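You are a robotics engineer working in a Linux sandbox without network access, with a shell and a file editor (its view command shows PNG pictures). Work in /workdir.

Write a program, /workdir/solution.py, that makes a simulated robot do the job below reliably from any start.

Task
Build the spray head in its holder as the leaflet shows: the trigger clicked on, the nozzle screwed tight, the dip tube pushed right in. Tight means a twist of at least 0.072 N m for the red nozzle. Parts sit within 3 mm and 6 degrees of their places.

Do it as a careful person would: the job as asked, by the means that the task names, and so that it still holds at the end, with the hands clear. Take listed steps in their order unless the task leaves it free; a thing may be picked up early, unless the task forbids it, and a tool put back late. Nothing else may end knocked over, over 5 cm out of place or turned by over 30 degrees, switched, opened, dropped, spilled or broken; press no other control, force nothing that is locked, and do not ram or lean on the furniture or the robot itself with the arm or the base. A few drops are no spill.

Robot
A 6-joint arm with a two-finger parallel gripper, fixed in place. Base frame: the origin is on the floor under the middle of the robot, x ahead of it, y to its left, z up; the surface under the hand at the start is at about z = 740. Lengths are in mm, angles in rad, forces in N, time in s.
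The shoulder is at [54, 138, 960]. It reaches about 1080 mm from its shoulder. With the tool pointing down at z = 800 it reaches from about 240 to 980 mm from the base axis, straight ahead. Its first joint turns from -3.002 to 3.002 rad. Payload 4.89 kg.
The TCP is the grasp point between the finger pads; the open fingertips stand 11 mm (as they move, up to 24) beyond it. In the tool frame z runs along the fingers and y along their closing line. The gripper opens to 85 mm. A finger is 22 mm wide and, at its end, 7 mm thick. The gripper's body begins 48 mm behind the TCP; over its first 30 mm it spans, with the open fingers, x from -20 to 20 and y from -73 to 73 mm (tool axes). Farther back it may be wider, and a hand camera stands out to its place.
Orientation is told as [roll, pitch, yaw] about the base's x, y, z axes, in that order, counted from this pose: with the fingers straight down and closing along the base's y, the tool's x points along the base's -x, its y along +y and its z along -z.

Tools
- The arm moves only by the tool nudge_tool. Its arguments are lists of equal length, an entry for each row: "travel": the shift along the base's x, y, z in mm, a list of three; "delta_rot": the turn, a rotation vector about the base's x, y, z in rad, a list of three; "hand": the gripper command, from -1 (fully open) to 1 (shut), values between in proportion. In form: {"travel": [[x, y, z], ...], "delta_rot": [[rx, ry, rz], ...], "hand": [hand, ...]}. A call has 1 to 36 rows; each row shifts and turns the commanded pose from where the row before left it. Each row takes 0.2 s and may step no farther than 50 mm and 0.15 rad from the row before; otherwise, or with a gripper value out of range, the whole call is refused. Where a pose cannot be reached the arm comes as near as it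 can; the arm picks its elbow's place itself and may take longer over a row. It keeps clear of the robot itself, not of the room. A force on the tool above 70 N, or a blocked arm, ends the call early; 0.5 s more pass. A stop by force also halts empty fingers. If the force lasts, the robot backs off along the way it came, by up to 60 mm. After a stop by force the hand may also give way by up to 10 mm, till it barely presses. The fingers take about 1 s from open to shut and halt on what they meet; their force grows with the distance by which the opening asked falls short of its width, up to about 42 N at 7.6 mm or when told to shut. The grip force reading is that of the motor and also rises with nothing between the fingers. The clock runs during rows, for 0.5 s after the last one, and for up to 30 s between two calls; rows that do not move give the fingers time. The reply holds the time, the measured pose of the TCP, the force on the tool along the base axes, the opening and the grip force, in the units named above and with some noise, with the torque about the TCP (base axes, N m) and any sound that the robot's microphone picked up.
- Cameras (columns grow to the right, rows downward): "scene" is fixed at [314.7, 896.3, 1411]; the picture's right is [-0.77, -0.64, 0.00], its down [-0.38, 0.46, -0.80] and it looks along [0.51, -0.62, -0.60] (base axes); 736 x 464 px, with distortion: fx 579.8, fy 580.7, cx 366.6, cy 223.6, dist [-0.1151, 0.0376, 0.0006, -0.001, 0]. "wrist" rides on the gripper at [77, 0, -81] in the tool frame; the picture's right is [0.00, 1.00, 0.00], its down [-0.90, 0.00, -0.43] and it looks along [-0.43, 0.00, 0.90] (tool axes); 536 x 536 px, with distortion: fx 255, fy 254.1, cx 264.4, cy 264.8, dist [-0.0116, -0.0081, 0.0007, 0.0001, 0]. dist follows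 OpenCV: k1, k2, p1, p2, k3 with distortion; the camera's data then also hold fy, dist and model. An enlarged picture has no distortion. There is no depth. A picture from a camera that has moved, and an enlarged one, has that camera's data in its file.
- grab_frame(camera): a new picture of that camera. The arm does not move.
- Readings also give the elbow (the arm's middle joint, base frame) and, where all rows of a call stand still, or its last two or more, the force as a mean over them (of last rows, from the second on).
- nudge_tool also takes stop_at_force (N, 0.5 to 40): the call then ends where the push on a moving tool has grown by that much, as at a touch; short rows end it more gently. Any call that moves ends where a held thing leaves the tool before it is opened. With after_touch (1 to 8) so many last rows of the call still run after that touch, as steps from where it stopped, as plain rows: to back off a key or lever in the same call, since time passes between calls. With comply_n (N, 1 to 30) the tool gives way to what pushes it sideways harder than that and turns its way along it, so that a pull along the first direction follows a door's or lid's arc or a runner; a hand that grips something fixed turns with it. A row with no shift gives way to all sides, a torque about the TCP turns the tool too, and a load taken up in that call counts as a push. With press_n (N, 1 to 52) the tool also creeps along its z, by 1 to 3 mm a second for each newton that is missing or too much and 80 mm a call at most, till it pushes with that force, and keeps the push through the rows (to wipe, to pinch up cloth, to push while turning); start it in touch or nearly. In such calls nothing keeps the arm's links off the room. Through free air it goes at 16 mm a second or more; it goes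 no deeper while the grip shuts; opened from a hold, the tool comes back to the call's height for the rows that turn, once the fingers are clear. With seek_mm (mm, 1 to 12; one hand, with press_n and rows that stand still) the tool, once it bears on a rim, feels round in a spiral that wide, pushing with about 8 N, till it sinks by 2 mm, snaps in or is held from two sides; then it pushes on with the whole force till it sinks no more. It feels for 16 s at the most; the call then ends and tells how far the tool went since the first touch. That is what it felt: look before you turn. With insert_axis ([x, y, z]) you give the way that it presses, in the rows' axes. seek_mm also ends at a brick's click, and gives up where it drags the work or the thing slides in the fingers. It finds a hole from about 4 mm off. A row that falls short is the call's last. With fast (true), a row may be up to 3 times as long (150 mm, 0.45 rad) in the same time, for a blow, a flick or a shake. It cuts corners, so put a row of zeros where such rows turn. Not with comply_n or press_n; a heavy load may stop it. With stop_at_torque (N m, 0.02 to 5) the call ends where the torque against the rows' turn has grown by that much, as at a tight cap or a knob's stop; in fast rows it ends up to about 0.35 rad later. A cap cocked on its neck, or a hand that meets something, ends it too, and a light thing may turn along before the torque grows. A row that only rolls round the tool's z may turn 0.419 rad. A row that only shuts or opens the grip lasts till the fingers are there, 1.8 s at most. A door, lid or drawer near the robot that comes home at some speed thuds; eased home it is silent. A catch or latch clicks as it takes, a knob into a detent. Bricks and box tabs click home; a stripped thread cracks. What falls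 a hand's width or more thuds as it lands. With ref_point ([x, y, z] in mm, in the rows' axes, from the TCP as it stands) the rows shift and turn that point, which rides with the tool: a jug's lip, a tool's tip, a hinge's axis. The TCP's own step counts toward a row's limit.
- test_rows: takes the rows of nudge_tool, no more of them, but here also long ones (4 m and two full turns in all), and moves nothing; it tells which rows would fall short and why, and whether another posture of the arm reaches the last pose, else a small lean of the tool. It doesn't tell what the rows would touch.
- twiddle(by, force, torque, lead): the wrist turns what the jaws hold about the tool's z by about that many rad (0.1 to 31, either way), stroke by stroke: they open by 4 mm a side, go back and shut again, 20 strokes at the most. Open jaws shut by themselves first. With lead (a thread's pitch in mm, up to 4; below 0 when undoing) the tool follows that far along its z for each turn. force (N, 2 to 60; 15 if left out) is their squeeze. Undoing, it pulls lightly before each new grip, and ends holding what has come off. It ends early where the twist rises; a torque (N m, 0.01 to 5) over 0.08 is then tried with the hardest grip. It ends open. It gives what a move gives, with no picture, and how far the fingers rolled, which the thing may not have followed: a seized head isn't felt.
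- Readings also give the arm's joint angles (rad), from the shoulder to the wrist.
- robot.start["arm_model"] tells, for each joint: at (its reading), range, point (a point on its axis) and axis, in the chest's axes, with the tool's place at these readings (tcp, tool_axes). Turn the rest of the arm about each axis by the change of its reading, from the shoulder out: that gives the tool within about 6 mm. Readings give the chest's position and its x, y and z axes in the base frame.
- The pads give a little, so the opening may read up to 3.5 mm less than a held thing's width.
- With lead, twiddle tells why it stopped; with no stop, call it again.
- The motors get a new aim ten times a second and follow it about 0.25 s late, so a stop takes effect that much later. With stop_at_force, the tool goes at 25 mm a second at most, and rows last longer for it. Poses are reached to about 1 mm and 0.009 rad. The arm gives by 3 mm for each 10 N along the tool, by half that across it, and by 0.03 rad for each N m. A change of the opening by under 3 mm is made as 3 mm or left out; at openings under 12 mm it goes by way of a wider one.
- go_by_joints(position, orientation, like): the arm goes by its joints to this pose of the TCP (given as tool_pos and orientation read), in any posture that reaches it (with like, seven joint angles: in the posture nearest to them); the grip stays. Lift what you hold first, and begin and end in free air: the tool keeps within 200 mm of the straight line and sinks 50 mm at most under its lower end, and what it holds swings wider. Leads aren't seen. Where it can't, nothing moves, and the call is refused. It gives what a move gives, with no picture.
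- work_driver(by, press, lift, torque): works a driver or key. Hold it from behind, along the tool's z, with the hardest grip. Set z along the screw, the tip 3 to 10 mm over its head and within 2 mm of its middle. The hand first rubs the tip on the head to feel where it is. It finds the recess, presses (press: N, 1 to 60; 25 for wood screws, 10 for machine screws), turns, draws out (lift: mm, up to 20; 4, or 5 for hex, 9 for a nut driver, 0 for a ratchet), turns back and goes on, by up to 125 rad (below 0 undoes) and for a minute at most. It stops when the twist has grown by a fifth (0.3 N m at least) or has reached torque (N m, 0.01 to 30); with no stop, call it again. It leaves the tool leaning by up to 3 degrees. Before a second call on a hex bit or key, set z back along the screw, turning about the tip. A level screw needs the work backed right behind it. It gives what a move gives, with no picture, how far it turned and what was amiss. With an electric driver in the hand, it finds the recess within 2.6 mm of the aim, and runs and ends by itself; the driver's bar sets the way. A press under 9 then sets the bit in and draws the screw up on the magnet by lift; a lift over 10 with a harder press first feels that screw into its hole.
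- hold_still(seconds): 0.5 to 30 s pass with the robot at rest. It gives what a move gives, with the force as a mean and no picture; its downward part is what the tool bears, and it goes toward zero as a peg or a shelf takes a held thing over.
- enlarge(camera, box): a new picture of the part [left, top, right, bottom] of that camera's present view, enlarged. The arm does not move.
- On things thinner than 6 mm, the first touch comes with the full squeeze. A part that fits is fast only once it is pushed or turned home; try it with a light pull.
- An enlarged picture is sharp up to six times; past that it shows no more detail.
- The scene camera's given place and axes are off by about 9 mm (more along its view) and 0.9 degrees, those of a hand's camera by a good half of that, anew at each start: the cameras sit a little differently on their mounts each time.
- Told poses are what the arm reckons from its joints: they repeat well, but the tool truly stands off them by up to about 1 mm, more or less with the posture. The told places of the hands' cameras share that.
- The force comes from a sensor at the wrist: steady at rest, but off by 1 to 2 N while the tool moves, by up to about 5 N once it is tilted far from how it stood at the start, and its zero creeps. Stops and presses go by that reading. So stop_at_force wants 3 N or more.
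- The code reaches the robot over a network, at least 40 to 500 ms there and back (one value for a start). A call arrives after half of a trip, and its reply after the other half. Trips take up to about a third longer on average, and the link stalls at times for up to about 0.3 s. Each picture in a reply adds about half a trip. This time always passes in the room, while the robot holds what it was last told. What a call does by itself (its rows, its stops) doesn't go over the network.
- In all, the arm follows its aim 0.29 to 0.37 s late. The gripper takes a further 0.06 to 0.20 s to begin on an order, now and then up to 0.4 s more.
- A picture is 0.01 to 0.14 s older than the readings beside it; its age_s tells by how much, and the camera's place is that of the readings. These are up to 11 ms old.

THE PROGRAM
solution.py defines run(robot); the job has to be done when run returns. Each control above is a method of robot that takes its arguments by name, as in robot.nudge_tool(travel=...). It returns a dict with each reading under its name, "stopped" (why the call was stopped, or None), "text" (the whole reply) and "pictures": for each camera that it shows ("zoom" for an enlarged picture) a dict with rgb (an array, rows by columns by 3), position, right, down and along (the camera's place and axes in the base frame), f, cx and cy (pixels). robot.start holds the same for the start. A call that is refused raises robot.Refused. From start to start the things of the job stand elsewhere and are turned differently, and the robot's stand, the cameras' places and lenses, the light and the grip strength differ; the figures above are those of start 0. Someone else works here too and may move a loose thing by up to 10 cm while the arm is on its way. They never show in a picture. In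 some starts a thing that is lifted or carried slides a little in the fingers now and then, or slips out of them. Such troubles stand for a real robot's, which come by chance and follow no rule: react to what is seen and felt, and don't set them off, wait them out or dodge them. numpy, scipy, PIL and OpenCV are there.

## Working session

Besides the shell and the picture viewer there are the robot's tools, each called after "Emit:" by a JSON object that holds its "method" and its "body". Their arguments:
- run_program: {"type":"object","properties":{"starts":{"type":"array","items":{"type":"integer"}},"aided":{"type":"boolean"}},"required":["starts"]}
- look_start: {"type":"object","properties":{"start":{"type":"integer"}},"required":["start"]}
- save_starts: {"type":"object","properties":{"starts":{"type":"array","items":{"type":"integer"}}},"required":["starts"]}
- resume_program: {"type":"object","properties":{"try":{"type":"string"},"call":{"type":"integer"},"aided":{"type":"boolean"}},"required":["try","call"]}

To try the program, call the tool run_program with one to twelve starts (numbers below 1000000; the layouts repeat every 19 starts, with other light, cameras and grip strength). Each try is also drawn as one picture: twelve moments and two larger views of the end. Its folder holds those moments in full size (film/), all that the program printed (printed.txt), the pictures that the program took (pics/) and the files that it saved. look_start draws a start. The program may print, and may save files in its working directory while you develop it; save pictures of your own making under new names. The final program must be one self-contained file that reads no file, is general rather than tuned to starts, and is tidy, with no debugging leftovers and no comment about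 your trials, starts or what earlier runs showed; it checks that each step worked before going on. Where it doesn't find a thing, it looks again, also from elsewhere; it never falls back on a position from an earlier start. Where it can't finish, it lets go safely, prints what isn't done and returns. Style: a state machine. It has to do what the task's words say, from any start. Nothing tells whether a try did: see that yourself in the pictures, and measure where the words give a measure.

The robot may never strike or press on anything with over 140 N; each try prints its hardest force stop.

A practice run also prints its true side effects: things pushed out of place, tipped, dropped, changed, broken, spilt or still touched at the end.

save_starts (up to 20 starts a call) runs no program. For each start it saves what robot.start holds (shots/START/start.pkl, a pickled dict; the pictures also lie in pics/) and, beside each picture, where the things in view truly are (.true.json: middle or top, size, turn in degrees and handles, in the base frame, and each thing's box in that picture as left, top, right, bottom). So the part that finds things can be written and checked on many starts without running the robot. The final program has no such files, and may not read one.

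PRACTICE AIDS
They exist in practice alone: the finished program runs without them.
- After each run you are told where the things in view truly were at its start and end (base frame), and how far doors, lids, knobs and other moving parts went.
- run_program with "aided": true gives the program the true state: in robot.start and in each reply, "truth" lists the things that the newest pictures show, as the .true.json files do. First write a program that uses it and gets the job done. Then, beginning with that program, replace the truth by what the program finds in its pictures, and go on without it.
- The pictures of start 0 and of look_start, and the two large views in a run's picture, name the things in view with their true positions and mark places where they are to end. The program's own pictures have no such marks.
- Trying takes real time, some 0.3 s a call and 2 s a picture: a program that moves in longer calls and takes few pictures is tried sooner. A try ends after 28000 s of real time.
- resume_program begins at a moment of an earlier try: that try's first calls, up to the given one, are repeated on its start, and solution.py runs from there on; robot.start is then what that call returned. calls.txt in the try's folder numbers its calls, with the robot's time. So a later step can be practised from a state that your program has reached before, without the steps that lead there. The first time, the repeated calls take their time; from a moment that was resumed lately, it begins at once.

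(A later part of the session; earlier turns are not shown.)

```bash
cd /workdir; ls; wc -l src/*.py dev/*.py; ls runs | tail -30
```

```text
dev
mont.py
pics
runs
shots
solution.py
src
start0
  221 src/a_geom.py
  162 src/b_fit.py
  240 src/c_world.py
  115 src/d_arm.py
  147 src/e_plan.py
  229 src/f_job.py
   37 dev/base.py
   43 dev/cal0.py
   42 dev/dbg.py
   19 dev/e1.py
   44 dev/e2.py
   36 dev/e3.py
   33 dev/e4.py
   15 dev/e5.py
  134 dev/fit0.py
   16 dev/ld.py
   17 dev/m1.py
   13 dev/m2.py
   15 dev/m3.py
   43 dev/m4.py
   16 dev/m5.py
   27 dev/m6.py
    9 dev/ov.py
   23 dev/rec.py
   14 dev/show.py
   17 dev/t_cal.py
   36 dev/t_col.py
   19 dev/t_hand.py
   26 dev/t_mos.py
   25 dev/t_rest.py
   19 dev/t_spot.py
   21 dev/t_spot2.py
   49 dev/x1.py
 1922 total
002_start0
003_start0
004_start6
005_start6
006_start19
006_start20
006_start21
006_start22
006_start23
006_start24
006_start25
006_start26
006_start27
006_start28
007_start29
007_start30
007_start31
007_start32
007_start33
007_start34
007_start35
007_start36
007_start37
008_start0
009_start6
```

```bash
cd /workdir; cat src/a_geom.py src/b_fit.py
```

```text
"""Builds the spray head in its holder, step by step as the leaflet shows.

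Parts are found by colour and then located by fitting their outlines to enlarged
pictures of the wrist camera. A state machine (Job) picks, fits and checks one
part after the other. Lengths are in mm, poses are 4 x 4 matrices in the base frame.
"""
from collections import namedtuple
from copy import copy
from itertools import product

import cv2
import numpy as np
from numpy.linalg import inv, norm
from scipy.spatial import ConvexHull, cKDTree
from scipy.spatial.transform import Rotation

UP = np.array([0.0, 0.0, 1.0])
TABLE_Z = 740.0
BOARD_Z = TABLE_Z + 8.7


class Setback(Exception):
    """A step did not go as planned; the state machine looks again and retries."""


# ---------------------------------------------------------------- geometry

def shift(*offset):
    T = np.eye(4)
    T[:3, 3] = offset
    return T


def turn(*rotvec):
    T = np.eye(4)
    T[:3, :3] = cv2.Rodrigues(np.array(rotvec, float))[0]
    return T


def apply(T, points):
    return np.asarray(points, float) @ T[:3, :3].T + T[:3, 3]


def rotvec(T):
    return Rotation.from_matrix(T[:3, :3]).as_rotvec()


def unit(v):
    return v / norm(v, axis=-1, keepdims=True)


def wrap(angle):
    return (angle + np.pi) % (2 * np.pi) - np.pi


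def heading(v):
    return np.arctan2(v[1], v[0])


def angle_between(a, b):
    return np.arccos(np.clip(unit(a) @ unit(b), -1, 1))


def placed(point, yaw=0.0, pitch=0.0):
    return shift(*point) @ turn(0, 0, yaw) @ turn(0, pitch, 0)


def hand_at(point, yaw=0.0, lean=0.0):
    """Hand pose. The camera looks along yaw; with lean > 0 the fingers point that way too."""
    return placed(point, yaw, np.pi - lean)


# ---------------------------------------------------------------- shapes

def block(x, y, z, bevel=0.0):
    """Corner points of a box, with rounded edges if bevel is given."""
    rounding = unit(np.array([(1, 0, 0), (0, 1, 0), (0, 0, 1), (1, 1, 0), (1, 0, 1), (0, 1, 1.0)])) - 1
    return np.unique([np.array([cx, cy, cz]) + bevel * r * (sx, sy, sz)
                      for sx, cx in zip((-1, 1), sorted(x))
                      for sy, cy in zip((-1, 1), sorted(y))
                      for sz, cz in zip((-1, 1), sorted(z)) for r in rounding], axis=0)


def lathe(profile, frame=np.eye(4), sides=40):
    """Points of a round solid about the frame's z, from (radius, height) pairs."""
    a = np.arange(sides) * 2 * np.pi / sides
    return apply(frame, np.concatenate([np.c_[r * np.cos(a), r * np.sin(a), 0 * a + z] for r, z in profile]))


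def prism(outline, y):
    return np.array([(x, side, z) for x, z in outline for side in y], float)


class Shape:
    """A union of convex solids, with rings (the rims of bores) drawn on it."""

    def __init__(self, solids, rings=()):
        edges, self.planes, skin = [], [], []
        for points in solids:
            hull = ConvexHull(points)
            normals = hull.equations[:, :3]
            for face, (corners, neighbours) in enumerate(zip(hull.simplices, hull.neighbors)):
                for k, other in enumerate(neighbours):
                    if other > face and normals[face] @ normals[other] < 0.99999:
                        edges.append((points[corners[k - 1]], points[corners[k - 2]], normals[face], normals[other]))
            self.planes.append(np.unique(hull.equations.round(4), axis=0))
            skin += [self._cover(points[corners]) for corners in hull.simplices]
        for radius, frame in rings:
            ring = lathe([(radius, 0)], frame)
            edges += [(a, b, frame[:3, 2], frame[:3, 2]) for a, b in zip(ring, np.roll(ring, 1, 0))]
        self.a, self.b, self.left, self.right = np.array(edges).transpose(1, 0, 2)
        fold = (self.left * self.right).sum(1)
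        self.sharp = (fold < np.cos(np.radians(38))) | (fold > 0.999999)
        self.solids = solids
        self.corners = np.concatenate(solids)
        self.middle = (self.corners.min(0) + self.corners.max(0)) / 2
        self.radius = norm(self.corners - self.middle, axis=1).max()
        skin = np.concatenate(skin)
        cell = np.clip(self.radius / 40, 1.5, 3)
        self.skin = skin[np.unique(np.round(skin / cell), axis=0, return_index=True)[1]]

    @staticmethod
    def _cover(triangle):
        n = int(min(60, norm(triangle - np.roll(triangle, 1, 0), axis=1).max() / 2 + 1))
        i, j = np.triu_indices(n + 1)
        return np.c_[i, j - i, n - j] @ triangle / n

    def hides(self, points, eye, margin=-0.12):
        """Which of the points this shape hides from the eye (all in the shape's frame)."""
        hidden = np.zeros(len(points), bool)
        for planes in self.planes:
            rate = (eye - points) @ planes[:, :3].T
            meet = (margin - points @ planes[:, :3].T - planes[:, 3]) / np.where(rate == 0, 1e-12, rate)
            hidden |= np.where(rate < 0, meet, 0).max(1, initial=0) < np.where(rate >= 0, meet, 1).min(1, initial=1)
        return hidden

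    def edges(self, eye, step):
        """Points, step apart, on the edges seen from the eye, and the edges' directions."""
        left = ((eye - self.a) * self.left).sum(1) > 0
        right = ((eye - self.a) * self.right).sum(1) > 0
        shown = (left != right) | (left & right & self.sharp)
        a, along = self.a[shown], (self.b - self.a)[shown]
        length = norm(np.cross(along, unit(eye - a)), axis=1)
        ends = np.cumsum(length)
        marks = np.arange(step / 2, length.sum(), step)
        k = np.searchsorted(ends, marks)
        points = a[k] + along[k] * (1 - (ends[k] - marks) / length[k])[:, None]
        seen = ~self.hides(points, eye)
        return points[seen], unit(along[k])[seen]


def mirrored(points):
    return [points, points * (1, -1, 1)]


def tip_reach(width):
    """How far the fingertips stand beyond the TCP at this opening."""
    return np.sqrt(57.15 ** 2 - (width / 2 - 6.1) ** 2) - 33.3


def pads(width):
    tip, arc = tip_reach(width), np.linspace(0, np.pi / 2, 7)
    outline = [(side * (6.1 + 4.9 * np.cos(a)), tip - 4.9 + 4.9 * np.sin(a)) for side in (-1, 1) for a in arc]
    outline += [(-11, tip - 37.4), (11, tip - 37.4)]
    half = width / 2
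    return Shape(mirrored(prism(outline, (half, half + 1.56))) + mirrored(prism(outline, (half + 1.56, half + 6.55))))


def hand_boxes(shut, opened):
    """The room that the hand takes between two openings, as rows of x, |y| and z ranges in its own frame."""
    inner, outer, tip, back = shut / 2, opened / 2, max(tip_reach(shut), tip_reach(opened)), tip_reach(opened)
    return np.array([
        (-6.1, 6.1, inner, outer + 6.6, back - 37, tip), (-9.6, 9.6, inner, outer + 6.6, back - 37, tip - 1.4),
        (-11, 11, inner, outer + 6.6, back - 37, tip - 4.9),                                          # pads
        (-8, 8, inner, outer + 10, back - 37, tip - 4), (-8, 8, inner, outer + 14, back - 37, tip - 11),  # their backs
        (-14.5, 14.5, inner, outer + 39, back - 58, tip - 37), (-20, 20, inner, 60, -48, tip - 52),   # joints, links
        (-20, 20, 0, 74, -100, -48), (-42, 42, 0, 44, -200, -98),                                     # palm, flange
        (-56, -30, 0, 18, -123, -83), (35, 100, 0, 22, -130, -84)])                                   # plug, camera


def fingers(width):
    """The fingers as far as the wrist camera sees them."""
    return Shape([solid for box in hand_boxes(width, width)[:6] for solid in mirrored(block(*box.reshape(3, 2)))])


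# Places in the pump body's frame: z runs up the barrel, x toward the collar.
BARREL_TOP = shift(0, 0, 72)
CYLINDER_TOP = shift(24, 0, 44)
COLLAR = shift(42, 0, 16.5) @ turn(0, np.pi / 2, 0)

SHAPES = {
    "board": Shape(
        [block((-134, 134), (-309, 309), (-0.1, 0)), block((10, 40), (-270, -157), (0, 7.5)),
         block((-90, -60), (157, 163), (0, 20.6))]
        + [block(x, (y - 4, y + 4), (0, top)) for y in (-130, -230)
           for x, top in (((-100, -60), 11.8), ((-88.5, -71.5), 16.5))]),
    "leaflet": Shape([prism([(0, 0), (135, 265), (192, 0)], (-210, 210))]),
    "holder": Shape(
        [block((-105, 105), (-40, 40), (0, 8), 1.3), block((-98.8, -7), (-26.2, 26.2), (5, 24), 1.3),
         block((-98.8, -91.5), (-18.2, 18.2), (22, 34), 1), block((70, 80), (-12, 12), (6, 37.5))]
        + mirrored(block((-91.5, -43), (12.5, 18.2), (22, 34), 1))
        + mirrored(block((-32.7, -12.4), (17.1, 22.1), (22, 34), 1))
        + mirrored(block((-12.4, -7), (8, 22.1), (22, 34), 1))
        + mirrored(prism([(12, 36), (12, 45.8), (8, 45.8), (3.5, 40.5), (3.5, 36)], (70, 80))[:, [1, 0, 2]])),
    "body": Shape(
        [lathe([(7.5, 43), (7.5, 72)]), lathe([(10.8, -27), (10.8, 0)], CYLINDER_TOP),
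         np.r_[block((-14, 8.2), (-12, 12), (2, 35), 1.5), block((-10.2, 8.2), (-12, 12), (35, 44.3), 1.5)],
         block((-14, 42), (-12, 12), (0, 18), 2), lathe([(16.45, 0), (16.45, 22)], COLLAR)],
        [(5.25, BARREL_TOP), (8.9, CYLINDER_TOP)]),
    "spring": Shape([lathe([(5.6, 0), (5.6, 13.6)])]),
    "piston": Shape([lathe([(7.6, 0), (7.6, 18)]), lathe([(4, 17), (4, 22.6), (3, 23.6)])]),
    "trigger": Shape(
        mirrored(block((-18.5, 1), (8, 11.6), (0, 13.2), 0.7))
        + [block((0, 3), (-11.55, 11.55), (2, 17.3), 0.7),
           prism([(1, 17.2), (27.7, 17.6), (28.1, 12.3), (1, 12)], (-7.5, 7.5)),
           prism([(27.7, 17.6), (45.6, 22.4), (47.3, 17.4), (28.1, 12.3)], (-7.5, 7.5)),
           prism([(45.6, 22.4), (60.1, 30), (60.5, 26.4), (47.3, 17.4)], (-7.5, 7.5))]),
    "pin": Shape([lathe([(3.2, 0), (4, 0.9), (4, 19.1), (3.2, 20)])]),
    "nozzle": Shape([lathe([(10.5, 0), (10.5, 19.2), (9, 22)])], [(8.2, turn(np.pi, 0, 0))]),
    "tube": Shape([lathe([(3, 0), (3, 130)]), lathe([(4, 127), (6.45, 131), (6.45, 150), (5.2, 152)])]),
}


# ---------------------------------------------------------------- pictures and outline fitting

CAMERA_ON_HAND = shift(77, 0, -80.6) @ turn(0, -np.arcsin(0.4302), 0) @ turn(0, 0, np.pi / 2)
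Fit = namedtuple("Fit", "pose support")


def camera_pose(picture):
    u, _, vt = np.linalg.svd(np.array([picture["right"], picture["down"], picture["along"]]).T)
    T = shift(*picture["position"])
    T[:3, :3] = u @ vt
    return T


class View:
    """An enlarged picture of the wrist camera, which sits at mount in the hand's frame."""

    def __init__(self, picture, mount, width):
        self.hand = camera_pose(picture) @ inv(CAMERA_ON_HAND)
        self.camera = self.hand @ mount
        self.eye = self.camera[:3, 3]
        self.rgb = np.asarray(picture["rgb"])
        self.f, self.centre = picture["f"], np.array([picture["cx"], picture["cy"]])
        self.size = np.array(self.rgb.shape[1::-1])
        self.tones = cv2.GaussianBlur(np.sqrt(self.rgb.astype(np.float32) + 4), (0, 0), 0.9)
        self.blockers = [(fingers(width), self.hand)]
        self.strengths = {}

    def in_frame(self, frame):
        """The same picture, with this frame in place of the base frame."""
        view, back = copy(self), inv(frame)
        view.hand, view.camera, view.eye = back @ self.hand, back @ self.camera, apply(back, self.eye)
        view.blockers = [(shape, back @ pose) for shape, pose in self.blockers]
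        return view

    def project(self, points):
        q = (np.asarray(points) - self.eye) @ self.camera[:3, :3]
        return self.centre + self.f * q[..., :2] / np.maximum(q[..., 2:], 1)

    def shows(self, pixels, border=3):
        return ((pixels > border) & (pixels < self.size - 1 - border)).all(-1)

    def on_level(self, pixels, z):
        """The points at height z that these pixels show."""
        flat = (np.asarray(pixels, float) - self.centre) / self.f
        rays = flat @ self.camera[:3, :2].T + self.camera[:3, 2]
        return self.eye + rays * (z - self.eye[2]) / rays[..., 2:]

    def scale(self, point):
        """Pixels per mm at a point."""
        return self.f / ((point - self.eye) @ self.camera[:3, 2])

    def outlines(self, shape, pose):
        """The solids of a shape as polygons in the picture."""
        return [cv2.convexHull(self.project(apply(pose, solid)).clip(-2e4, 2e4).astype(np.float32))[:, 0]
                for solid in shape.solids]

    def edges(self, shape, pose, count):
        """About count visible edge points of a shape: places, pixels and normals in the picture."""
        eye = apply(inv(pose), self.eye)
        points, along = shape.edges(eye, max(14 * shape.radius / count, 3 / self.scale(apply(pose, shape.middle))))
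        points, along = apply(pose, points), along @ pose[:3, :3].T
        pixels = self.project(points)
        keep = self.shows(pixels)
        for other, where in self.blockers:
            keep[keep] = ~other.hides(apply(inv(where), points[keep]), apply(inv(where), self.eye), 0.15)
        normals = unit(self.project(points + 0.01 * along) - pixels + 1e-9)[:, ::-1] * (1, -1)
        return points[keep], pixels[keep], normals[keep]

    def edge_strength(self, blur):
        """Saturated edge strength for each of eight directions, spread over blur pixels."""
        if blur in self.strengths:
            return self.strengths[blur]
        smooth = cv2.GaussianBlur(self.tones, (0, 0), max(0.5, blur / 2))
        gx, gy = (cv2.Sobel(smooth, -1, *order, scale=max(1, blur / 2) / 4) for order in ((1, 0), (0, 1)))
        xx, xy, yy = (gx * gx).sum(2), (gx * gy).sum(2), (gy * gy).sum(2)
        maps = []
        for a in np.arange(8) * np.pi / 8:
            c, s = np.float32([np.cos(a), np.sin(a)])
            across, lengthwise = c * c * xx + 2 * c * s * xy + s * s * yy, s * s * xx - 2 * c * s * xy + c * c * yy
            g = np.sqrt(np.maximum(across - 2 * lengthwise, 0))
            maps.append(cv2.GaussianBlur(g / (g + 0.35), (0, 0), max(0.5, blur / 3)))
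        self.strengths[blur] = np.array(maps)
        return self.strengths[blur]

    def nearest_edges(self, pixels, normals, reach):
        """For each pixel: the offset along its normal to the likeliest edge, and that edge's weight."""
        steps = np.arange(-reach - 1.5, reach + 1.6, 0.5)
        profile = 0
        for side in (-1.5, 0, 1.5):
            line = (pixels + side * normals[:, ::-1] * (1, -1))[:, None] + steps[:, None] * normals[:, None]
            profile = profile + cv2.remap(self.tones, line.astype(np.float32), None, cv2.INTER_CUBIC,
                                          borderMode=cv2.BORDER_REPLICATE) / 3
        slope = norm(profile[:, 2:] - profile[:, :-2], axis=2)
        before, here, after, steps = slope[:, :-2], slope[:, 1:-1], slope[:, 2:], steps[2:-2]
        peak = (here >= before) & (here > after)
        best = np.where(peak, np.minimum(here, 0.8) * np.exp(-0.5 * (steps / (0.6 * reach)) ** 2), 0).argmax(1)
        before, here, after, peak = (m[np.arange(len(best)), best] for m in (before, here, after, peak))
        offset = steps[best] + peak * 0.25 * (before - after) / np.minimum(before - 2 * here + after, -1e-6)
        return offset, peak * np.clip((here - 0.07) / 0.25, 0, 1)


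def nudged(pose, pivot, change):
    return shift(*(pivot + change[:3])) @ turn(*change[3:]) @ shift(*-pivot) @ pose


def pixel_motion(view, points, pivot):
    """How the pixels of points move with each of the six pose changes: (n, 2, 6)."""
    moves = [np.broadcast_to(axis, points.shape) for axis in np.eye(3)]
    moves += [np.cross(axis, points - pivot) for axis in np.eye(3)]
    return np.stack([view.project(points + 1e-3 * m) - view.project(points) for m in moves], -1) * 1e3


def search(shots, pose, spread, rounds=3):
    """The pose, within about spread (three shifts, three turns), whose edges match the pictures best."""
    spread, random = np.array(spread, float), np.random.default_rng(0)
    for _ in range(rounds):
        pivot = apply(pose, shots[0][1].middle)
        changes = np.r_[np.zeros((1, 6)), random.uniform(-1, 1, (3000, 6)) * spread]
        scores = np.zeros(len(changes))
        for view, shape in shots:
            points, pixels, normals = view.edges(shape, pose, 160)
            if len(points) == 0:
                continue
            maps = view.edge_strength(int(np.clip(spread[:3].max() * view.scale(pivot) / 6 + 0.5, 1, 10)))
            bins = np.round(np.arctan2(normals[:, 1], normals[:, 0]) * 8 / np.pi).astype(int) % 8
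            moved = np.round(pixels[..., None] + pixel_motion(view, points, pivot) @ changes.T).astype(int)
            u, v = moved[:, 0].clip(0, view.size[0] - 1), moved[:, 1].clip(0, view.size[1] - 1)
            scores += maps[bins[:, None], v, u].sum(0)
        pose = nudged(pose, pivot, changes[scores.argmax()])
        spread = spread * 0.4
    return pose


def refine(shots, pose, spread, reaches=(7, 5, 3, 2.5), count=450):
    """Least-squares fit of the edges, held to the first pose by spread; support is the share that match."""
    stiffness = np.diag(1 / np.maximum(spread, 1e-5) ** 2) * 30
    total, support = np.zeros(6), 0.0
    for reach in reaches:
        pivot, rows = apply(pose, shots[0][1].middle), []
        for view, shape in shots:
            points, pixels, normals = view.edges(shape, pose, count)
            if len(points):
                slopes = (pixel_motion(view, points, pivot) * normals[..., None]).sum(1)
                rows.append(np.c_[(slopes, *view.nearest_edges(pixels, normals, reach))])
        if not rows:
            return Fit(pose, 0.0)
        rows = np.concatenate(rows)
        slopes, offsets, weights, change = rows[:, :6], rows[:, 6], rows[:, 7], np.zeros(6)
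        for width in np.array([0.8, 0.5, 0.4, 0.3, 0.3, 0.3]) * reach:
            robust = weights / (1 + ((offsets - slopes @ change) / width) ** 2)
            change = np.linalg.solve(slopes.T * robust @ slopes + stiffness,
                                     slopes.T * robust @ offsets - stiffness @ total)
        pose, total = nudged(pose, pivot, change), total + change
        support = np.mean(np.minimum(2 * weights, 1) * (abs(offsets - slopes @ change) < 1.5))
    return Fit(pose, support)


def locate(shots, pose, spread):
    """Search, then refine. shots are (view, shape) pairs that share the pose."""
    return refine(shots, search(shots, pose, spread), np.array(spread, float))
```

```bash
cd /workdir; cat src/c_world.py
```

```text
# ---------------------------------------------------------------- finding things by colour

# Redness and greenness (logarithmic), counted from the board's blue.
HUES = [("blue", -0.7, 0), ("board", 0, 0), ("grey", 0.29, 0), ("table", 0.58, 0.04), ("wood", 0.95, 0.08),
        ("orange", 1.5, 0.18), ("red", 1.45, -0.48), ("green", -0.5, 0.55), ("green", 0.05, 0.24)]

UPRIGHT, LYING, UPSIDE_DOWN = (turn(0, pitch, 0) for pitch in (0, np.pi / 2, np.pi))
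ON_SIDE = [turn(np.pi / 2, 0, 0), turn(-np.pi / 2, 0, 0)]

# hues: its colour, and that of its last solid; stances: how a thing can rest; turns: headings tried; score: least colour match; tilt: how far off a stance it may be.
Kind = namedtuple("Kind", "hues stances turns is_round score tilt")
KINDS = {
    "holder": Kind(["grey"], [UPRIGHT], 48, False, 0.4, 0),
    "body": Kind(["grey", "green"], [UPRIGHT] + ON_SIDE, 36, False, 0.3, 0.15),
    "trigger": Kind(["green"], [turn(0, 0.367, 0), UPRIGHT, turn(0, np.pi + 0.2, 0)] + ON_SIDE, 36, False, 0.35, 0.2),
    "tube": Kind(["grey"], [LYING], 120, True, 0.3, 0.17),
    "nozzle": Kind(["red"], [UPRIGHT, LYING, UPSIDE_DOWN], 16, True, 0.5, 0.15),
    "piston": Kind(["blue"], [UPRIGHT, LYING, UPSIDE_DOWN], 16, True, 0.45, 0.15),
    "pin": Kind(["orange"], [UPRIGHT, LYING], 16, True, 0.35, 0.15),
    "spring": Kind(["grey"], [UPRIGHT, LYING], 16, True, 0.25, 0.15),
}
PLAN = np.stack(np.mgrid[150:1300:4, -500:1100:4], -1).astype(float)


def log_colours(rgb):
    return np.log(cv2.GaussianBlur(rgb.astype(np.float32), (0, 0), 0.8) + 4)


def hue_masks(rgb, balance, hues):
    r, g, b = (log_colours(rgb) - balance).transpose(2, 0, 1)
    nearest = np.argmin([(r - b - red) ** 2 + (g - (r + b) / 2 - green) ** 2 for _, red, green in HUES], 0)
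    return [np.float32([name == hue for name, _, _ in HUES])[nearest] for hue in hues]


def plan_points(z):
    return np.dstack([PLAN, np.full(PLAN.shape[:2], z)])


def match_plan(plan, patches, z):
    """Where on the plan a pattern of weighted rectangles fits best: pose and score."""
    best = Fit(None, -np.inf)
    for yaw in np.radians(np.arange(-30, 31, 2)):
        local = apply(turn(0, 0, -yaw), np.dstack([*np.mgrid[-360:361:4, -360:361:4], np.zeros((181, 181))]))
        kernel = sum(weight * (abs(local[..., 0] - np.mean(x)) < np.ptp(x) / 2) * (abs(local[..., 1]) < half)
                     for x, half, weight in patches)
        scores = cv2.filter2D(plan, -1, kernel / kernel.clip(0).sum(), borderType=cv2.BORDER_CONSTANT)
        if scores.max() > best.support:
            best = Fit(placed((*PLAN.reshape(-1, 2)[scores.argmax()], z), yaw), scores.max())
    return best


def board_in_scene(picture):
    """The board's rough pose: the bluest rectangle of its size in the scene camera's picture."""
    points = apply(inv(camera_pose(picture)), plan_points(BOARD_Z).reshape(-1, 3))
    lens = np.array([[picture["f"], 0, picture["cx"]], [0, picture["fy"], picture["cy"]], [0, 0, 1]])
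    pixels = cv2.projectPoints(points, np.zeros(3), np.zeros(3), lens, np.array(picture["dist"]))[0]
    logs = cv2.remap(log_colours(picture["rgb"]), pixels.reshape(PLAN.shape).astype(np.float32), None, cv2.INTER_LINEAR)
    seen, blueness = logs.all(2), logs[..., 2] - logs[..., 0]
    plan = seen * np.clip((blueness - np.median(blueness[seen]) - 0.25) * 10, -1, 1)
    return match_plan(plan, [((-134, 134), 309, 1)], BOARD_Z)


def paint(canvas, polygons):
    for polygon in polygons:
        cv2.fillConvexPoly(canvas, np.round(polygon * 16).astype(np.int32), 1, shift=4)
    return canvas


def grown(mask, pixels):
    size = 2 * round(pixels) + 1
    return cv2.dilate(mask, cv2.getStructuringElement(cv2.MORPH_ELLIPSE, (size, size)))


def match_silhouette(view, masks, shape, pose, zoom):
    """Slides a silhouette over the masks (given at this zoom) to where it fits best nearby."""
    middle = apply(pose, shape.middle)
    scale = view.scale(middle) * zoom
    polygons, play = [p * zoom for p in view.outlines(shape, pose)], round(shape.radius * scale)
    gap, rim = play / 20, play / 20 + 3 * scale
    corner = np.floor(np.concatenate(polygons).min(0) - rim - 2)
    size = (np.concatenate(polygons).max(0) + rim + 3 - corner).astype(int)
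    inside = paint(np.zeros(size[::-1], np.float32), [p - corner for p in polygons])
    depths = [norm(apply(pose, solid.mean(0)) - view.eye) for solid in shape.solids]
    before = paint(np.zeros_like(inside), [p - corner for p, depth in zip(polygons, depths) if depth < depths[-1]])
    last = paint(np.zeros_like(inside), [polygons[-1] - corner]) * (1 - before)
    ring, scores = grown(inside, rim) - grown(inside, gap), 0
    for mask, area in zip(masks, [inside - last, last] if len(masks) > 1 else [inside]):
        window = cv2.warpAffine(mask, np.c_[np.eye(2), play - corner], (size + 2 * play).tolist())
        scores += cv2.matchTemplate(window, area / inside.sum() - 1.5 * ring / ring.sum(), cv2.TM_CCORR)
    _, score, _, at = cv2.minMaxLoc(scores)
    found = view.on_level(view.project(middle) + (np.array(at) - play) / zoom, middle[2])
    return Fit(shift(*(found - middle)) @ pose, score)


# ---------------------------------------------------------------- what stands where

class World:
    """The poses of the things, as last seen."""

    def __init__(self, board):
        self.poses = {"board": board}
        self.balance = np.zeros(3)
        self.mirages = []

    def middle(self, name):
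        return apply(self.poses[name], SHAPES[name].middle)

    def beyond_board(self, points):
        return (abs(apply(inv(self.poses["board"]), points)[..., :2]) - (135, 310)).max(-1)

    def ground(self, points, overhang=0.0):
        return np.where(self.beyond_board(points) < overhang, BOARD_Z, TABLE_Z)

    def standing(self, name, stance, point):
        """The pose of a thing that rests in this stance with its middle over a point."""
        shape = SHAPES[name]
        pose = shift(point[0], point[1], 0) @ stance @ shift(*-shape.middle)
        return shift(0, 0, self.ground(point, shape.radius / 4) - apply(pose, shape.corners)[:, 2].min()) @ pose

    def grounded(self, view, name, pose):
        """A pose, slid along the line of sight until the thing rests on the board or the table."""
        shape = SHAPES[name]
        middle = apply(pose, shape.middle)
        drop = apply(pose, shape.corners)[:, 2].min() - self.ground(middle, shape.radius / 4)
        return shift(*(view.on_level(view.project(middle), middle[2] - drop) - middle)) @ pose

    def learn_fixtures(self, views):
        """Takes the colour balance, the board's pose and the leaflet's from pictures of the whole workplace."""
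        points = plan_points(BOARD_Z - 4)
        pixels = [view.project(points).astype(np.float32) for view in views]
        nearest = np.argmin([abs(p - view.size / 2).max(-1) for p, view in zip(pixels, views)], 0)
        mosaic = np.choose(nearest[..., None], [cv2.remap(v.rgb, p, None, cv2.INTER_LINEAR) for p, v in zip(pixels, views)])
        seen = mosaic.any(2)
        self.balance = np.median(log_colours(mosaic)[seen & (self.beyond_board(points) < -20)], 0)
        blue, grey = hue_masks(mosaic, self.balance, ["board", "grey"])
        board = match_plan(seen * blue, [((-134, 134), 309, 1)], BOARD_Z)
        if board.support < 0.5:
            raise Setback("the board is not in view")
        leaflet = match_plan(seen * grey, [((0, 24), 210, 1), ((-24, 0), 210, -1)], TABLE_Z)
        for name, rough in (("board", board), ("leaflet", leaflet)):
            if rough.support > 0.4:
                shots = [(view, SHAPES[name]) for view in views]
                self.poses[name] = locate(shots, rough.pose, (12, 30, 0, 0, 0, 0.06)).pose

    def masks(self, view, name):
        """The pixels of a thing's colours that no other known thing accounts for."""
        hues, scale = KINDS[name].hues, view.scale(view.on_level(view.size / 2, BOARD_Z))
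        masks = hue_masks(view.rgb, self.balance, hues)
        if name == "spring":
            grey = cv2.cvtColor(view.rgb, cv2.COLOR_RGB2GRAY)
            dark = grey < 0.7 * cv2.medianBlur(grey, 2 * round(min(16 * scale, 100)) + 1)
            masks = [np.maximum(masks[0], np.float32(0.5) * dark)]
        polygons = [p for shape, pose in view.blockers for p in view.outlines(shape, pose)]
        for other, pose in self.poses.items():
            if other == "leaflet" or other != name and ("grey" in hues or other == "body" and "green" in hues):
                polygons += view.outlines(SHAPES[other], pose)[other == "board":]
        free = 1 - grown(paint(np.zeros_like(masks[0]), polygons), 2 * scale)
        return [mask * free for mask in masks]

    def spot(self, view, name):
        """Rough poses at which the picture's colours look like this thing, the best first."""
        kind, shape = KINDS[name], SHAPES[name]
        scale = view.scale(view.on_level(view.size / 2, BOARD_Z))
        zoom = min(1, max(0.7, 25 / shape.radius) / scale)
        masks = [cv2.warpAffine(cv2.GaussianBlur(mask, (0, 0), 0.4 / zoom), np.eye(2, 3) * zoom,
                                (view.size * zoom).astype(int).tolist()) for mask in self.masks(view, name)]
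        thickness = np.ptp(shape.corners, axis=0).min() * scale * zoom
        density = cv2.GaussianBlur(masks[-1], (0, 0), 0.3 * thickness)
        peaks = (density >= grown(density, thickness)) & (density > kind.score)
        found, tried = [], []
        for peak in cv2.connectedComponentsWithStats(peaks.astype(np.uint8))[3][1:] / zoom:
            point = view.on_level(peak, BOARD_Z + 8)
            if (self.beyond_board(point) > 160 or not view.shows(peak, 5 * scale)
                    or any(norm(point - other) < shape.radius / 2 for other in tried)):
                continue
            tried.append(point)
            for stance in kind.stances:
                turns = 1 if kind.is_round and abs(stance[2, 2]) > 0.9 else kind.turns
                fits = [match_silhouette(view, masks, shape, self.standing(name, turn(0, 0, yaw) @ stance, point), zoom)
                        for yaw in np.arange(turns) * 2 * np.pi / turns]
                found += [Fit(self.grounded(view, name, fit.pose), fit.support) for k, fit in enumerate(fits)
                          if fit.support >= max(fits[k - 1].support, fits[(k + 1) % turns].support, kind.score)]
        return found

    def settle(self, name, views, rough, close=False):
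        """Fits a thing's edges, from a rough pose, in those pictures that show it."""
        kind, shape = KINDS[name], SHAPES[name]
        shots = [(view, shape) for view in views if view.shows(view.project(apply(rough, shape.corners))).mean() > 0.2]
        if not shots:
            return Fit(rough, 0.0)
        stereo = max(norm(view.eye - shots[0][0].eye) for view, _ in shots) > 50
        depth = 12 if stereo and name != "holder" and (close or name in ("trigger", "tube")) else 0
        swing, tilt = 2 * np.pi / kind.turns, kind.tilt * (depth > 0)
        reach = 3 + shape.radius / 15
        return locate(shots, rough, (reach, reach, depth, tilt, tilt, swing))

    def scan(self, views, names, tries=4):
        """Looks for these things, and forgets those that have gone from where the pictures show."""
        for name in names:
            rough = sorted((fit for view in views for fit in self.spot(view, name)
                            if not self.ruled_out(name, fit.pose)), key=lambda fit: -fit.support)[:tries]
            fits = [self.settle(name, views, fit.pose) for fit in rough]
            rated = [(fit.support + first.support, k) for k, (fit, first) in enumerate(zip(fits, rough))
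                     if fit.support > 0.35]
            if rated:
                self.poses[name] = fits[max(rated)[1]].pose
            elif name in self.poses and any(view.shows(view.project(apply(self.poses[name], SHAPES[name].corners))).all()
                                            for view in views):
                del self.poses[name]

    def ruled_out(self, name, pose):
        return any(other == name and norm((apply(pose, SHAPES[name].middle) - point)[:2]) < 8
                   for other, point in self.mirages)

    def recheck(self, view, name):
        """Makes sure that a thing is still in its place, or looks for it in the same picture."""
        pose, shape = self.poses[name], SHAPES[name]
        inside = paint(np.zeros(view.size[::-1], np.float32), view.outlines(shape, pose))
        if (sum(self.masks(view, name)) * inside).sum() < 0.9 * KINDS[name].score * inside.sum() \
                or self.settle(name, [view], pose).support < 0.55:
            self.scan([view], [name])

    def levelled(self, name, views, pose):
        """A pose, put exactly into the stance that it is close to."""
        for stance in KINDS[name].stances if name not in ("trigger", "tube") else []:
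            if KINDS[name].is_round:
                target = unit(pose[:3, 2] * (1, 1, 0)) if stance is LYING else stance[:3, 2]
                now = pose[:3, 2]
            else:
                target, now = UP, pose[:3, :3] @ stance[2, :3]
            if angle_between(now, target) < 0.08:
                pose = nudged(pose, apply(pose, SHAPES[name].middle), np.r_[0, 0, 0, np.cross(now, target)])
                return refine([(view, SHAPES[name]) for view in views], pose, np.array((2, 2, 2, 0, 0, 0.05))).pose
        return pose

    def shift_group(self, names, move):
        for name in set(names):
            self.poses[name] = move @ self.poses[name]
```

```bash
cd /workdir; cat src/d_arm.py src/e_plan.py
```

```text
# ---------------------------------------------------------------- the arm

SHOULDER = np.array([60.0, 0.0, 960.0])


def hand_command(width):
    return float(np.clip(1 - width / 42.6, -1, 1))


Posture = namedtuple("Posture", "base stretch roll sideways joints")


def posture(hand):
    """Base angle, shoulder-to-wrist distance, wrist roll, sideways lean and wrist joint places for a hand pose."""
    axis = hand[:3, 2]
    wrist = hand[:3, 3] - 242.2 * axis
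    base = heading(wrist - SHOULDER) - np.arcsin(134 / max(norm((wrist - SHOULDER)[:2]), 135))
    side = np.array([-np.sin(base), np.cos(base), 0])
    knuckle = unit(np.cross(side, axis))
    level = np.cross(axis, knuckle)
    roll = np.arctan2(np.cross(level, hand[:3, 1]) @ axis, level @ hand[:3, 1])
    joints = wrist + np.cumsum([0 * side, 99.7 * knuckle, -67 * side, -67 * side], 0)
    return Posture(base, norm(joints[-1] - SHOULDER), roll, axis @ side, joints)


def reachable(hand):
    arm = posture(hand)
    return 300 < arm.stretch < 809 and abs(arm.roll) < 2.95 and abs(arm.sideways) < 0.8 and hand[2, 2] < -0.6


def split(hand):
    """A hand's orientation as a swing of its axis from straight down and a yaw inside the wrist's range."""
    axis = hand[:3, 2]
    swing = np.cross(-UP, axis)
    swing *= angle_between(-UP, axis) / max(norm(swing), 1e-9)
    base, _, roll, *_ = posture(hand)
    yaw = heading(-(turn(*-swing) @ hand)[:3, 0])
    return np.r_[hand[:3, 3], swing, base - roll + wrap(yaw - base + roll)]


def between(start, goal, step, turn_step=0.13):
    """Poses from start (left out) to goal, along a straight line."""
    a, b = split(start), split(goal)
    n = int(np.ceil(max(norm(b[:3] - a[:3]) / step, (norm(b[3:6] - a[3:6]) + abs(b[6] - a[6])) / turn_step, 1)))
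    return [shift(*s[:3]) @ turn(*s[3:6]) @ hand_at((0, 0, 0), s[6]) for s in np.linspace(a, b, n + 1)[1:]]


class Arm:
    """Moves in absolute poses, the grip, and the wrist camera."""

    def __init__(self, robot):
        self.robot = robot
        self.reading = robot.start
        self.aim = self.pose
        self.command = hand_command(self.width)
        self.mount = CAMERA_ON_HAND

    @property
    def pose(self):
        T = shift(*self.reading["tool_pos"])
        T[:3, :3] = Rotation.from_euler("xyz", self.reading["orientation"]).as_matrix()
        return T @ hand_at((0, 0, 0))

    @property
    def width(self):
        return self.reading["width"]

    @property
    def force(self):
        return np.array(self.reading["wrist_force"])

    def follow(self, poses, **options):
        """Runs through the poses, one a row. Returns why the arm stopped early, or None."""
        for first in range(0, len(poses), 36):
            part = [self.aim] + poses[first:first + 36]
            self.reading = self.robot.nudge_tool(
                travel=[(b - a)[:3, 3].tolist() for a, b in zip(part, part[1:])],
                delta_rot=[rotvec(b @ inv(a)).tolist() for a, b in zip(part, part[1:])],
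                hand=[self.command] * (len(part) - 1), **options)
            if self.reading["stopped"]:
                self.aim = self.pose
                return self.reading["stopped"]
            self.aim = part[-1]
        return None

    def move(self, *goals, step=40.0):
        """Moves through free air, and makes sure that the hand got there."""
        poses = [self.aim]
        for goal in goals:
            upright = norm((goal - poses[-1])[:2, 3]) < 2
            poses += between(poses[-1], goal, min(step, 15) if upright else step) + [goal]
        stopped = self.follow(poses[1:])
        if stopped or norm((self.pose - goals[-1])[:3, 3]) > 4:
            self.aim = self.pose
            raise Setback(f"a move fell short ({stopped})")

    def feel(self, goal, force, step=1.0):
        """Moves slowly until the goal or a touch. Returns whether it touched."""
        return self.follow(between(self.aim, goal, step), stop_at_force=force) is not None

    def set_grip(self, width):
        self.command = hand_command(width)
        self.follow([self.aim])

    def look(self, point, radius):
        """An enlarged picture of a ball round a point."""
        q = apply(inv(self.pose @ self.mount), point)
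        lens = self.robot.start["pictures"]["wrist"]
        size = np.array(lens["rgb"].shape[1::-1])
        half = np.clip(lens["f"] * radius * norm(q) / q[2] ** 2, size.min() / 12, size.min() / 2)
        middle = np.clip(lens["f"] * q[:2] / q[2] + (lens["cx"], lens["cy"]), half, size - half)
        box = [int(round(edge)) for edge in (*(middle - half), *(middle + half))]
        return View(self.robot.enlarge(camera="wrist", box=box)["pictures"]["zoom"], self.mount, self.width)


# ---------------------------------------------------------------- grasps and free room

# hand: its pose in the part's frame; fits: whether the part can be built in while held like this.
Grasp = namedtuple("Grasp", "hand width fits")
Hold = namedtuple("Hold", "merit pose grasp opening")
SPINS = np.arange(24) * np.pi / 12


def pinches(tip, width, lean=0.0, spin=0.0, fits=False):
    """The two grasps (camera on either side) whose fingertips meet round a point of the part."""
    hand = turn(0, 0, spin) @ hand_at(tip, 0, lean) @ shift(0, 0, -tip_reach(width))
    return [Grasp(hand @ turn(0, 0, side), width, fits) for side in (0, np.pi)]


def round_grasps(radius, length, depth):
    """From above, slanted (to stand it up or lay it down) and across."""
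    return (pinches((0, 0, length - depth), 2 * radius, fits=True)[:1]
            + pinches((radius - 7.2, 0, 7.5), 2 * radius, np.pi / 4)
            + pinches((radius - 7.2, 0, length - 7.5), 2 * radius, 3 * np.pi / 4)
            + pinches((min(radius - 1.5, 5), 0, length / 2), 2 * radius, np.pi / 2))


GRASPS = {
    "body": [grasp for lean in (0, 0.35, -0.35) for grasp in pinches((-3, 0, 20), 24, lean, fits=True)]
    + [grasp for lean in (0.4, 0.8) for spin in SPINS[::2] for grasp in pinches((0, 0, 52), 15, lean, spin)],
    "spring": round_grasps(5.6, 13.6, 6),
    "piston": round_grasps(7.6, 18, 5),
    "trigger": [grasp for lean in (0, 0.18, 0.367) for grasp in pinches((-8, 0, 4), 23.2, lean, fits=True)]
    + [grasp for x in (17, 27) for grasp in pinches((x, 0, 9), 15, 0.18)],
    "pin": round_grasps(4, 20, 6),
    "nozzle": round_grasps(10.5, 22, 13),
    "tube": [grasp for along in (58, 52, 65, 25, 38, 80, 95, 110)
             for grasp in pinches((3, 0, along), 6, np.pi / 2, fits=50 < along < 67)],
}


def likenesses(name, pose):
    """The poses in which a part looks the same."""
    if not KINDS[name].is_round:
        return [pose]
    axis = pose[:3, 2]
    level = placed(pose[:3, 3], heading(axis), angle_between(axis, UP))
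    ends = [level]
    if name in ("spring", "pin"):
        ends.append(level @ shift(*2 * SHAPES[name].middle) @ turn(np.pi, 0, 0))
    return [end @ turn(0, 0, spin) for end in ends for spin in (SPINS if abs(axis[2]) > 0.7 else [0])]


def raised(pose, height):
    return shift(0, 0, height) @ pose


class Space:
    """The free room between the known things, leaving out the one that is to be handled."""

    def __init__(self, world, without=None):
        self.world = world
        self.points = np.concatenate([apply(pose, SHAPES[name].skin[(name == "board") * SHAPES[name].skin[:, 2] >= 0])
                                      for name, pose in world.poses.items() if name != without])

    def over_ground(self, hand, boxes):
        corners = boxes[:, list(product((0, 1), (2, 3), (4, 5)))].reshape(-1, 3)
        corners = apply(hand, np.r_[corners, corners * (1, -1, 1)])
        return (corners[:, 2] - self.world.ground(corners, 2)).min()

    def gap(self, hand, boxes):
        """How near the hand and the wrist come to the things, up to 15 mm."""
        local = apply(inv(hand), self.points)
        local[:, 1] = abs(local[:, 1])
        low, high = boxes[:, ::2], boxes[:, 1::2]
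        local = local[((local > low.min(0) - 15) & (local < high.max(0) + 15)).all(1)][:, None]
        gap = norm(np.maximum(low - local, local - high).clip(0), axis=2).min(initial=15)
        joints = posture(hand).joints
        tall = self.points[self.points[:, 2] > joints[:, 2].min() - 80]
        return min(gap, norm(tall[:, None] - joints, axis=2).min(initial=80) - 65, joints[:, 2].min() - 65 - BOARD_Z)

    def best_hold(self, poses, grasp, least=2.0):
        """The pose at which the hand has most room for this grasp and can come straight down to it, or None."""
        best = None
        for pose in poses:
            hand = pose @ grasp.hand
            if not (reachable(hand) and reachable(raised(hand, 30))):
                continue
            arm = posture(hand)
            ease = -0.5 * abs(arm.roll) - 3 * angle_between(hand[:3, 2], -UP) - max(0, arm.stretch - 790) / 10
            for spare in (9, 5.5):
                opening = max(grasp.width + spare, 13)
                boxes, room = hand_boxes(grasp.width, opening), min(spare, 7)
                if self.over_ground(hand, boxes) < -0.7:
                    continue
                for height in (0, 6, 15, 30, 55):
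                    if room >= least and (best is None or room + ease > best.merit):
                        room = min(room, self.gap(raised(hand, height), boxes))
                if room >= least and (best is None or room + ease > best.merit):
                    best = Hold(room + ease, pose, grasp, opening)
        return best

    def route(self, start, goal, boxes):
        """Waypoints that go up, across and down, as low as is clear."""
        far = norm((goal - start)[:2, 3]) > 40
        for level in np.arange(min(start[2, 3], goal[2, 3]), 1100, 12):
            ends = [raised(pose, max(0, level - pose[2, 3])) for pose in (start, goal)]
            for middle in ([], [self.detour(*ends)]):
                way = [ends[0]] + middle + [ends[1]]
                poses = [ends[0]] + [pose for a, b in zip(way, way[1:]) for pose in between(a, b, 15)]
                if all(posture(pose).stretch < 813 and self.over_ground(pose, boxes) > (35 if far else 8)
                       for pose in poses) and all(self.gap(pose, boxes) > 9 for pose in poses):
                    return [pose for pose, before in zip(way + [goal], [start] + way) if not np.allclose(pose, before)]
        raise Setback("there is no clear way")

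    @staticmethod
    def detour(start, goal):
        """A pose half way, drawn toward the robot."""
        poses = [start] + between(start, goal, 15)
        middle = poses[len(poses) // 2]
        return shift(*unit((SHOULDER - middle[:3, 3]) * (1, 1, 0)) * 90) @ middle

    def viewpoint(self, point, height, back, left, boxes):
        """A hand pose from which the camera sees a point; it backs toward the robot as far as need be."""
        yaw = heading(point - SHOULDER) - 0.15
        for more, lean in product(range(0, 300, 15), (0, 0.15, 0.3, 0.45, 0.6)):
            hand = hand_at((0, 0, 0), yaw, lean)
            eye = apply(placed((*point[:2], BOARD_Z), yaw), (-back - more, left, height))
            hand[:3, 3] = eye - apply(hand, CAMERA_ON_HAND[:3, 3])
            across, down, along = apply(inv(hand @ CAMERA_ON_HAND), point)
            if (-0.62 < down / along < 0.05 and abs(across) < 0.55 * along and reachable(hand)
                    and self.over_ground(hand, boxes) > 40 and self.gap(hand, boxes) > 14):
                return hand
        raise Setback("there is no place to look from")

    def free_spots(self, near, count=4):
        """Places on the board with room round them, within easy reach."""
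        spots = apply(self.world.poses["board"], [(x, y, 0) for x in range(-90, 91, 15) for y in range(-260, 261, 15)])
        room = cKDTree(self.points[self.points[:, 2] > BOARD_Z + 1, :2]).query(spots[:, :2])[0]
        merit = np.minimum(room, 85) - 0.05 * norm(spots - near, axis=1) - 0.5 * (norm(spots[:, :2], axis=1) - 800).clip(0)
        chosen = []
        for spot in spots[np.argsort(-merit)]:
            if len(chosen) < count and all(norm(spot - other) > 50 for other in chosen):
                chosen.append(spot)
        return chosen

    def has_room_for(self, name, pose):
        points = apply(pose, SHAPES[name].skin[::5])
        things = cKDTree(self.points[self.points[:, 2] > BOARD_Z + 1, :2])
        return things.query(points[:, :2])[0].min() > 12 and self.world.beyond_board(points).max() < -5
```

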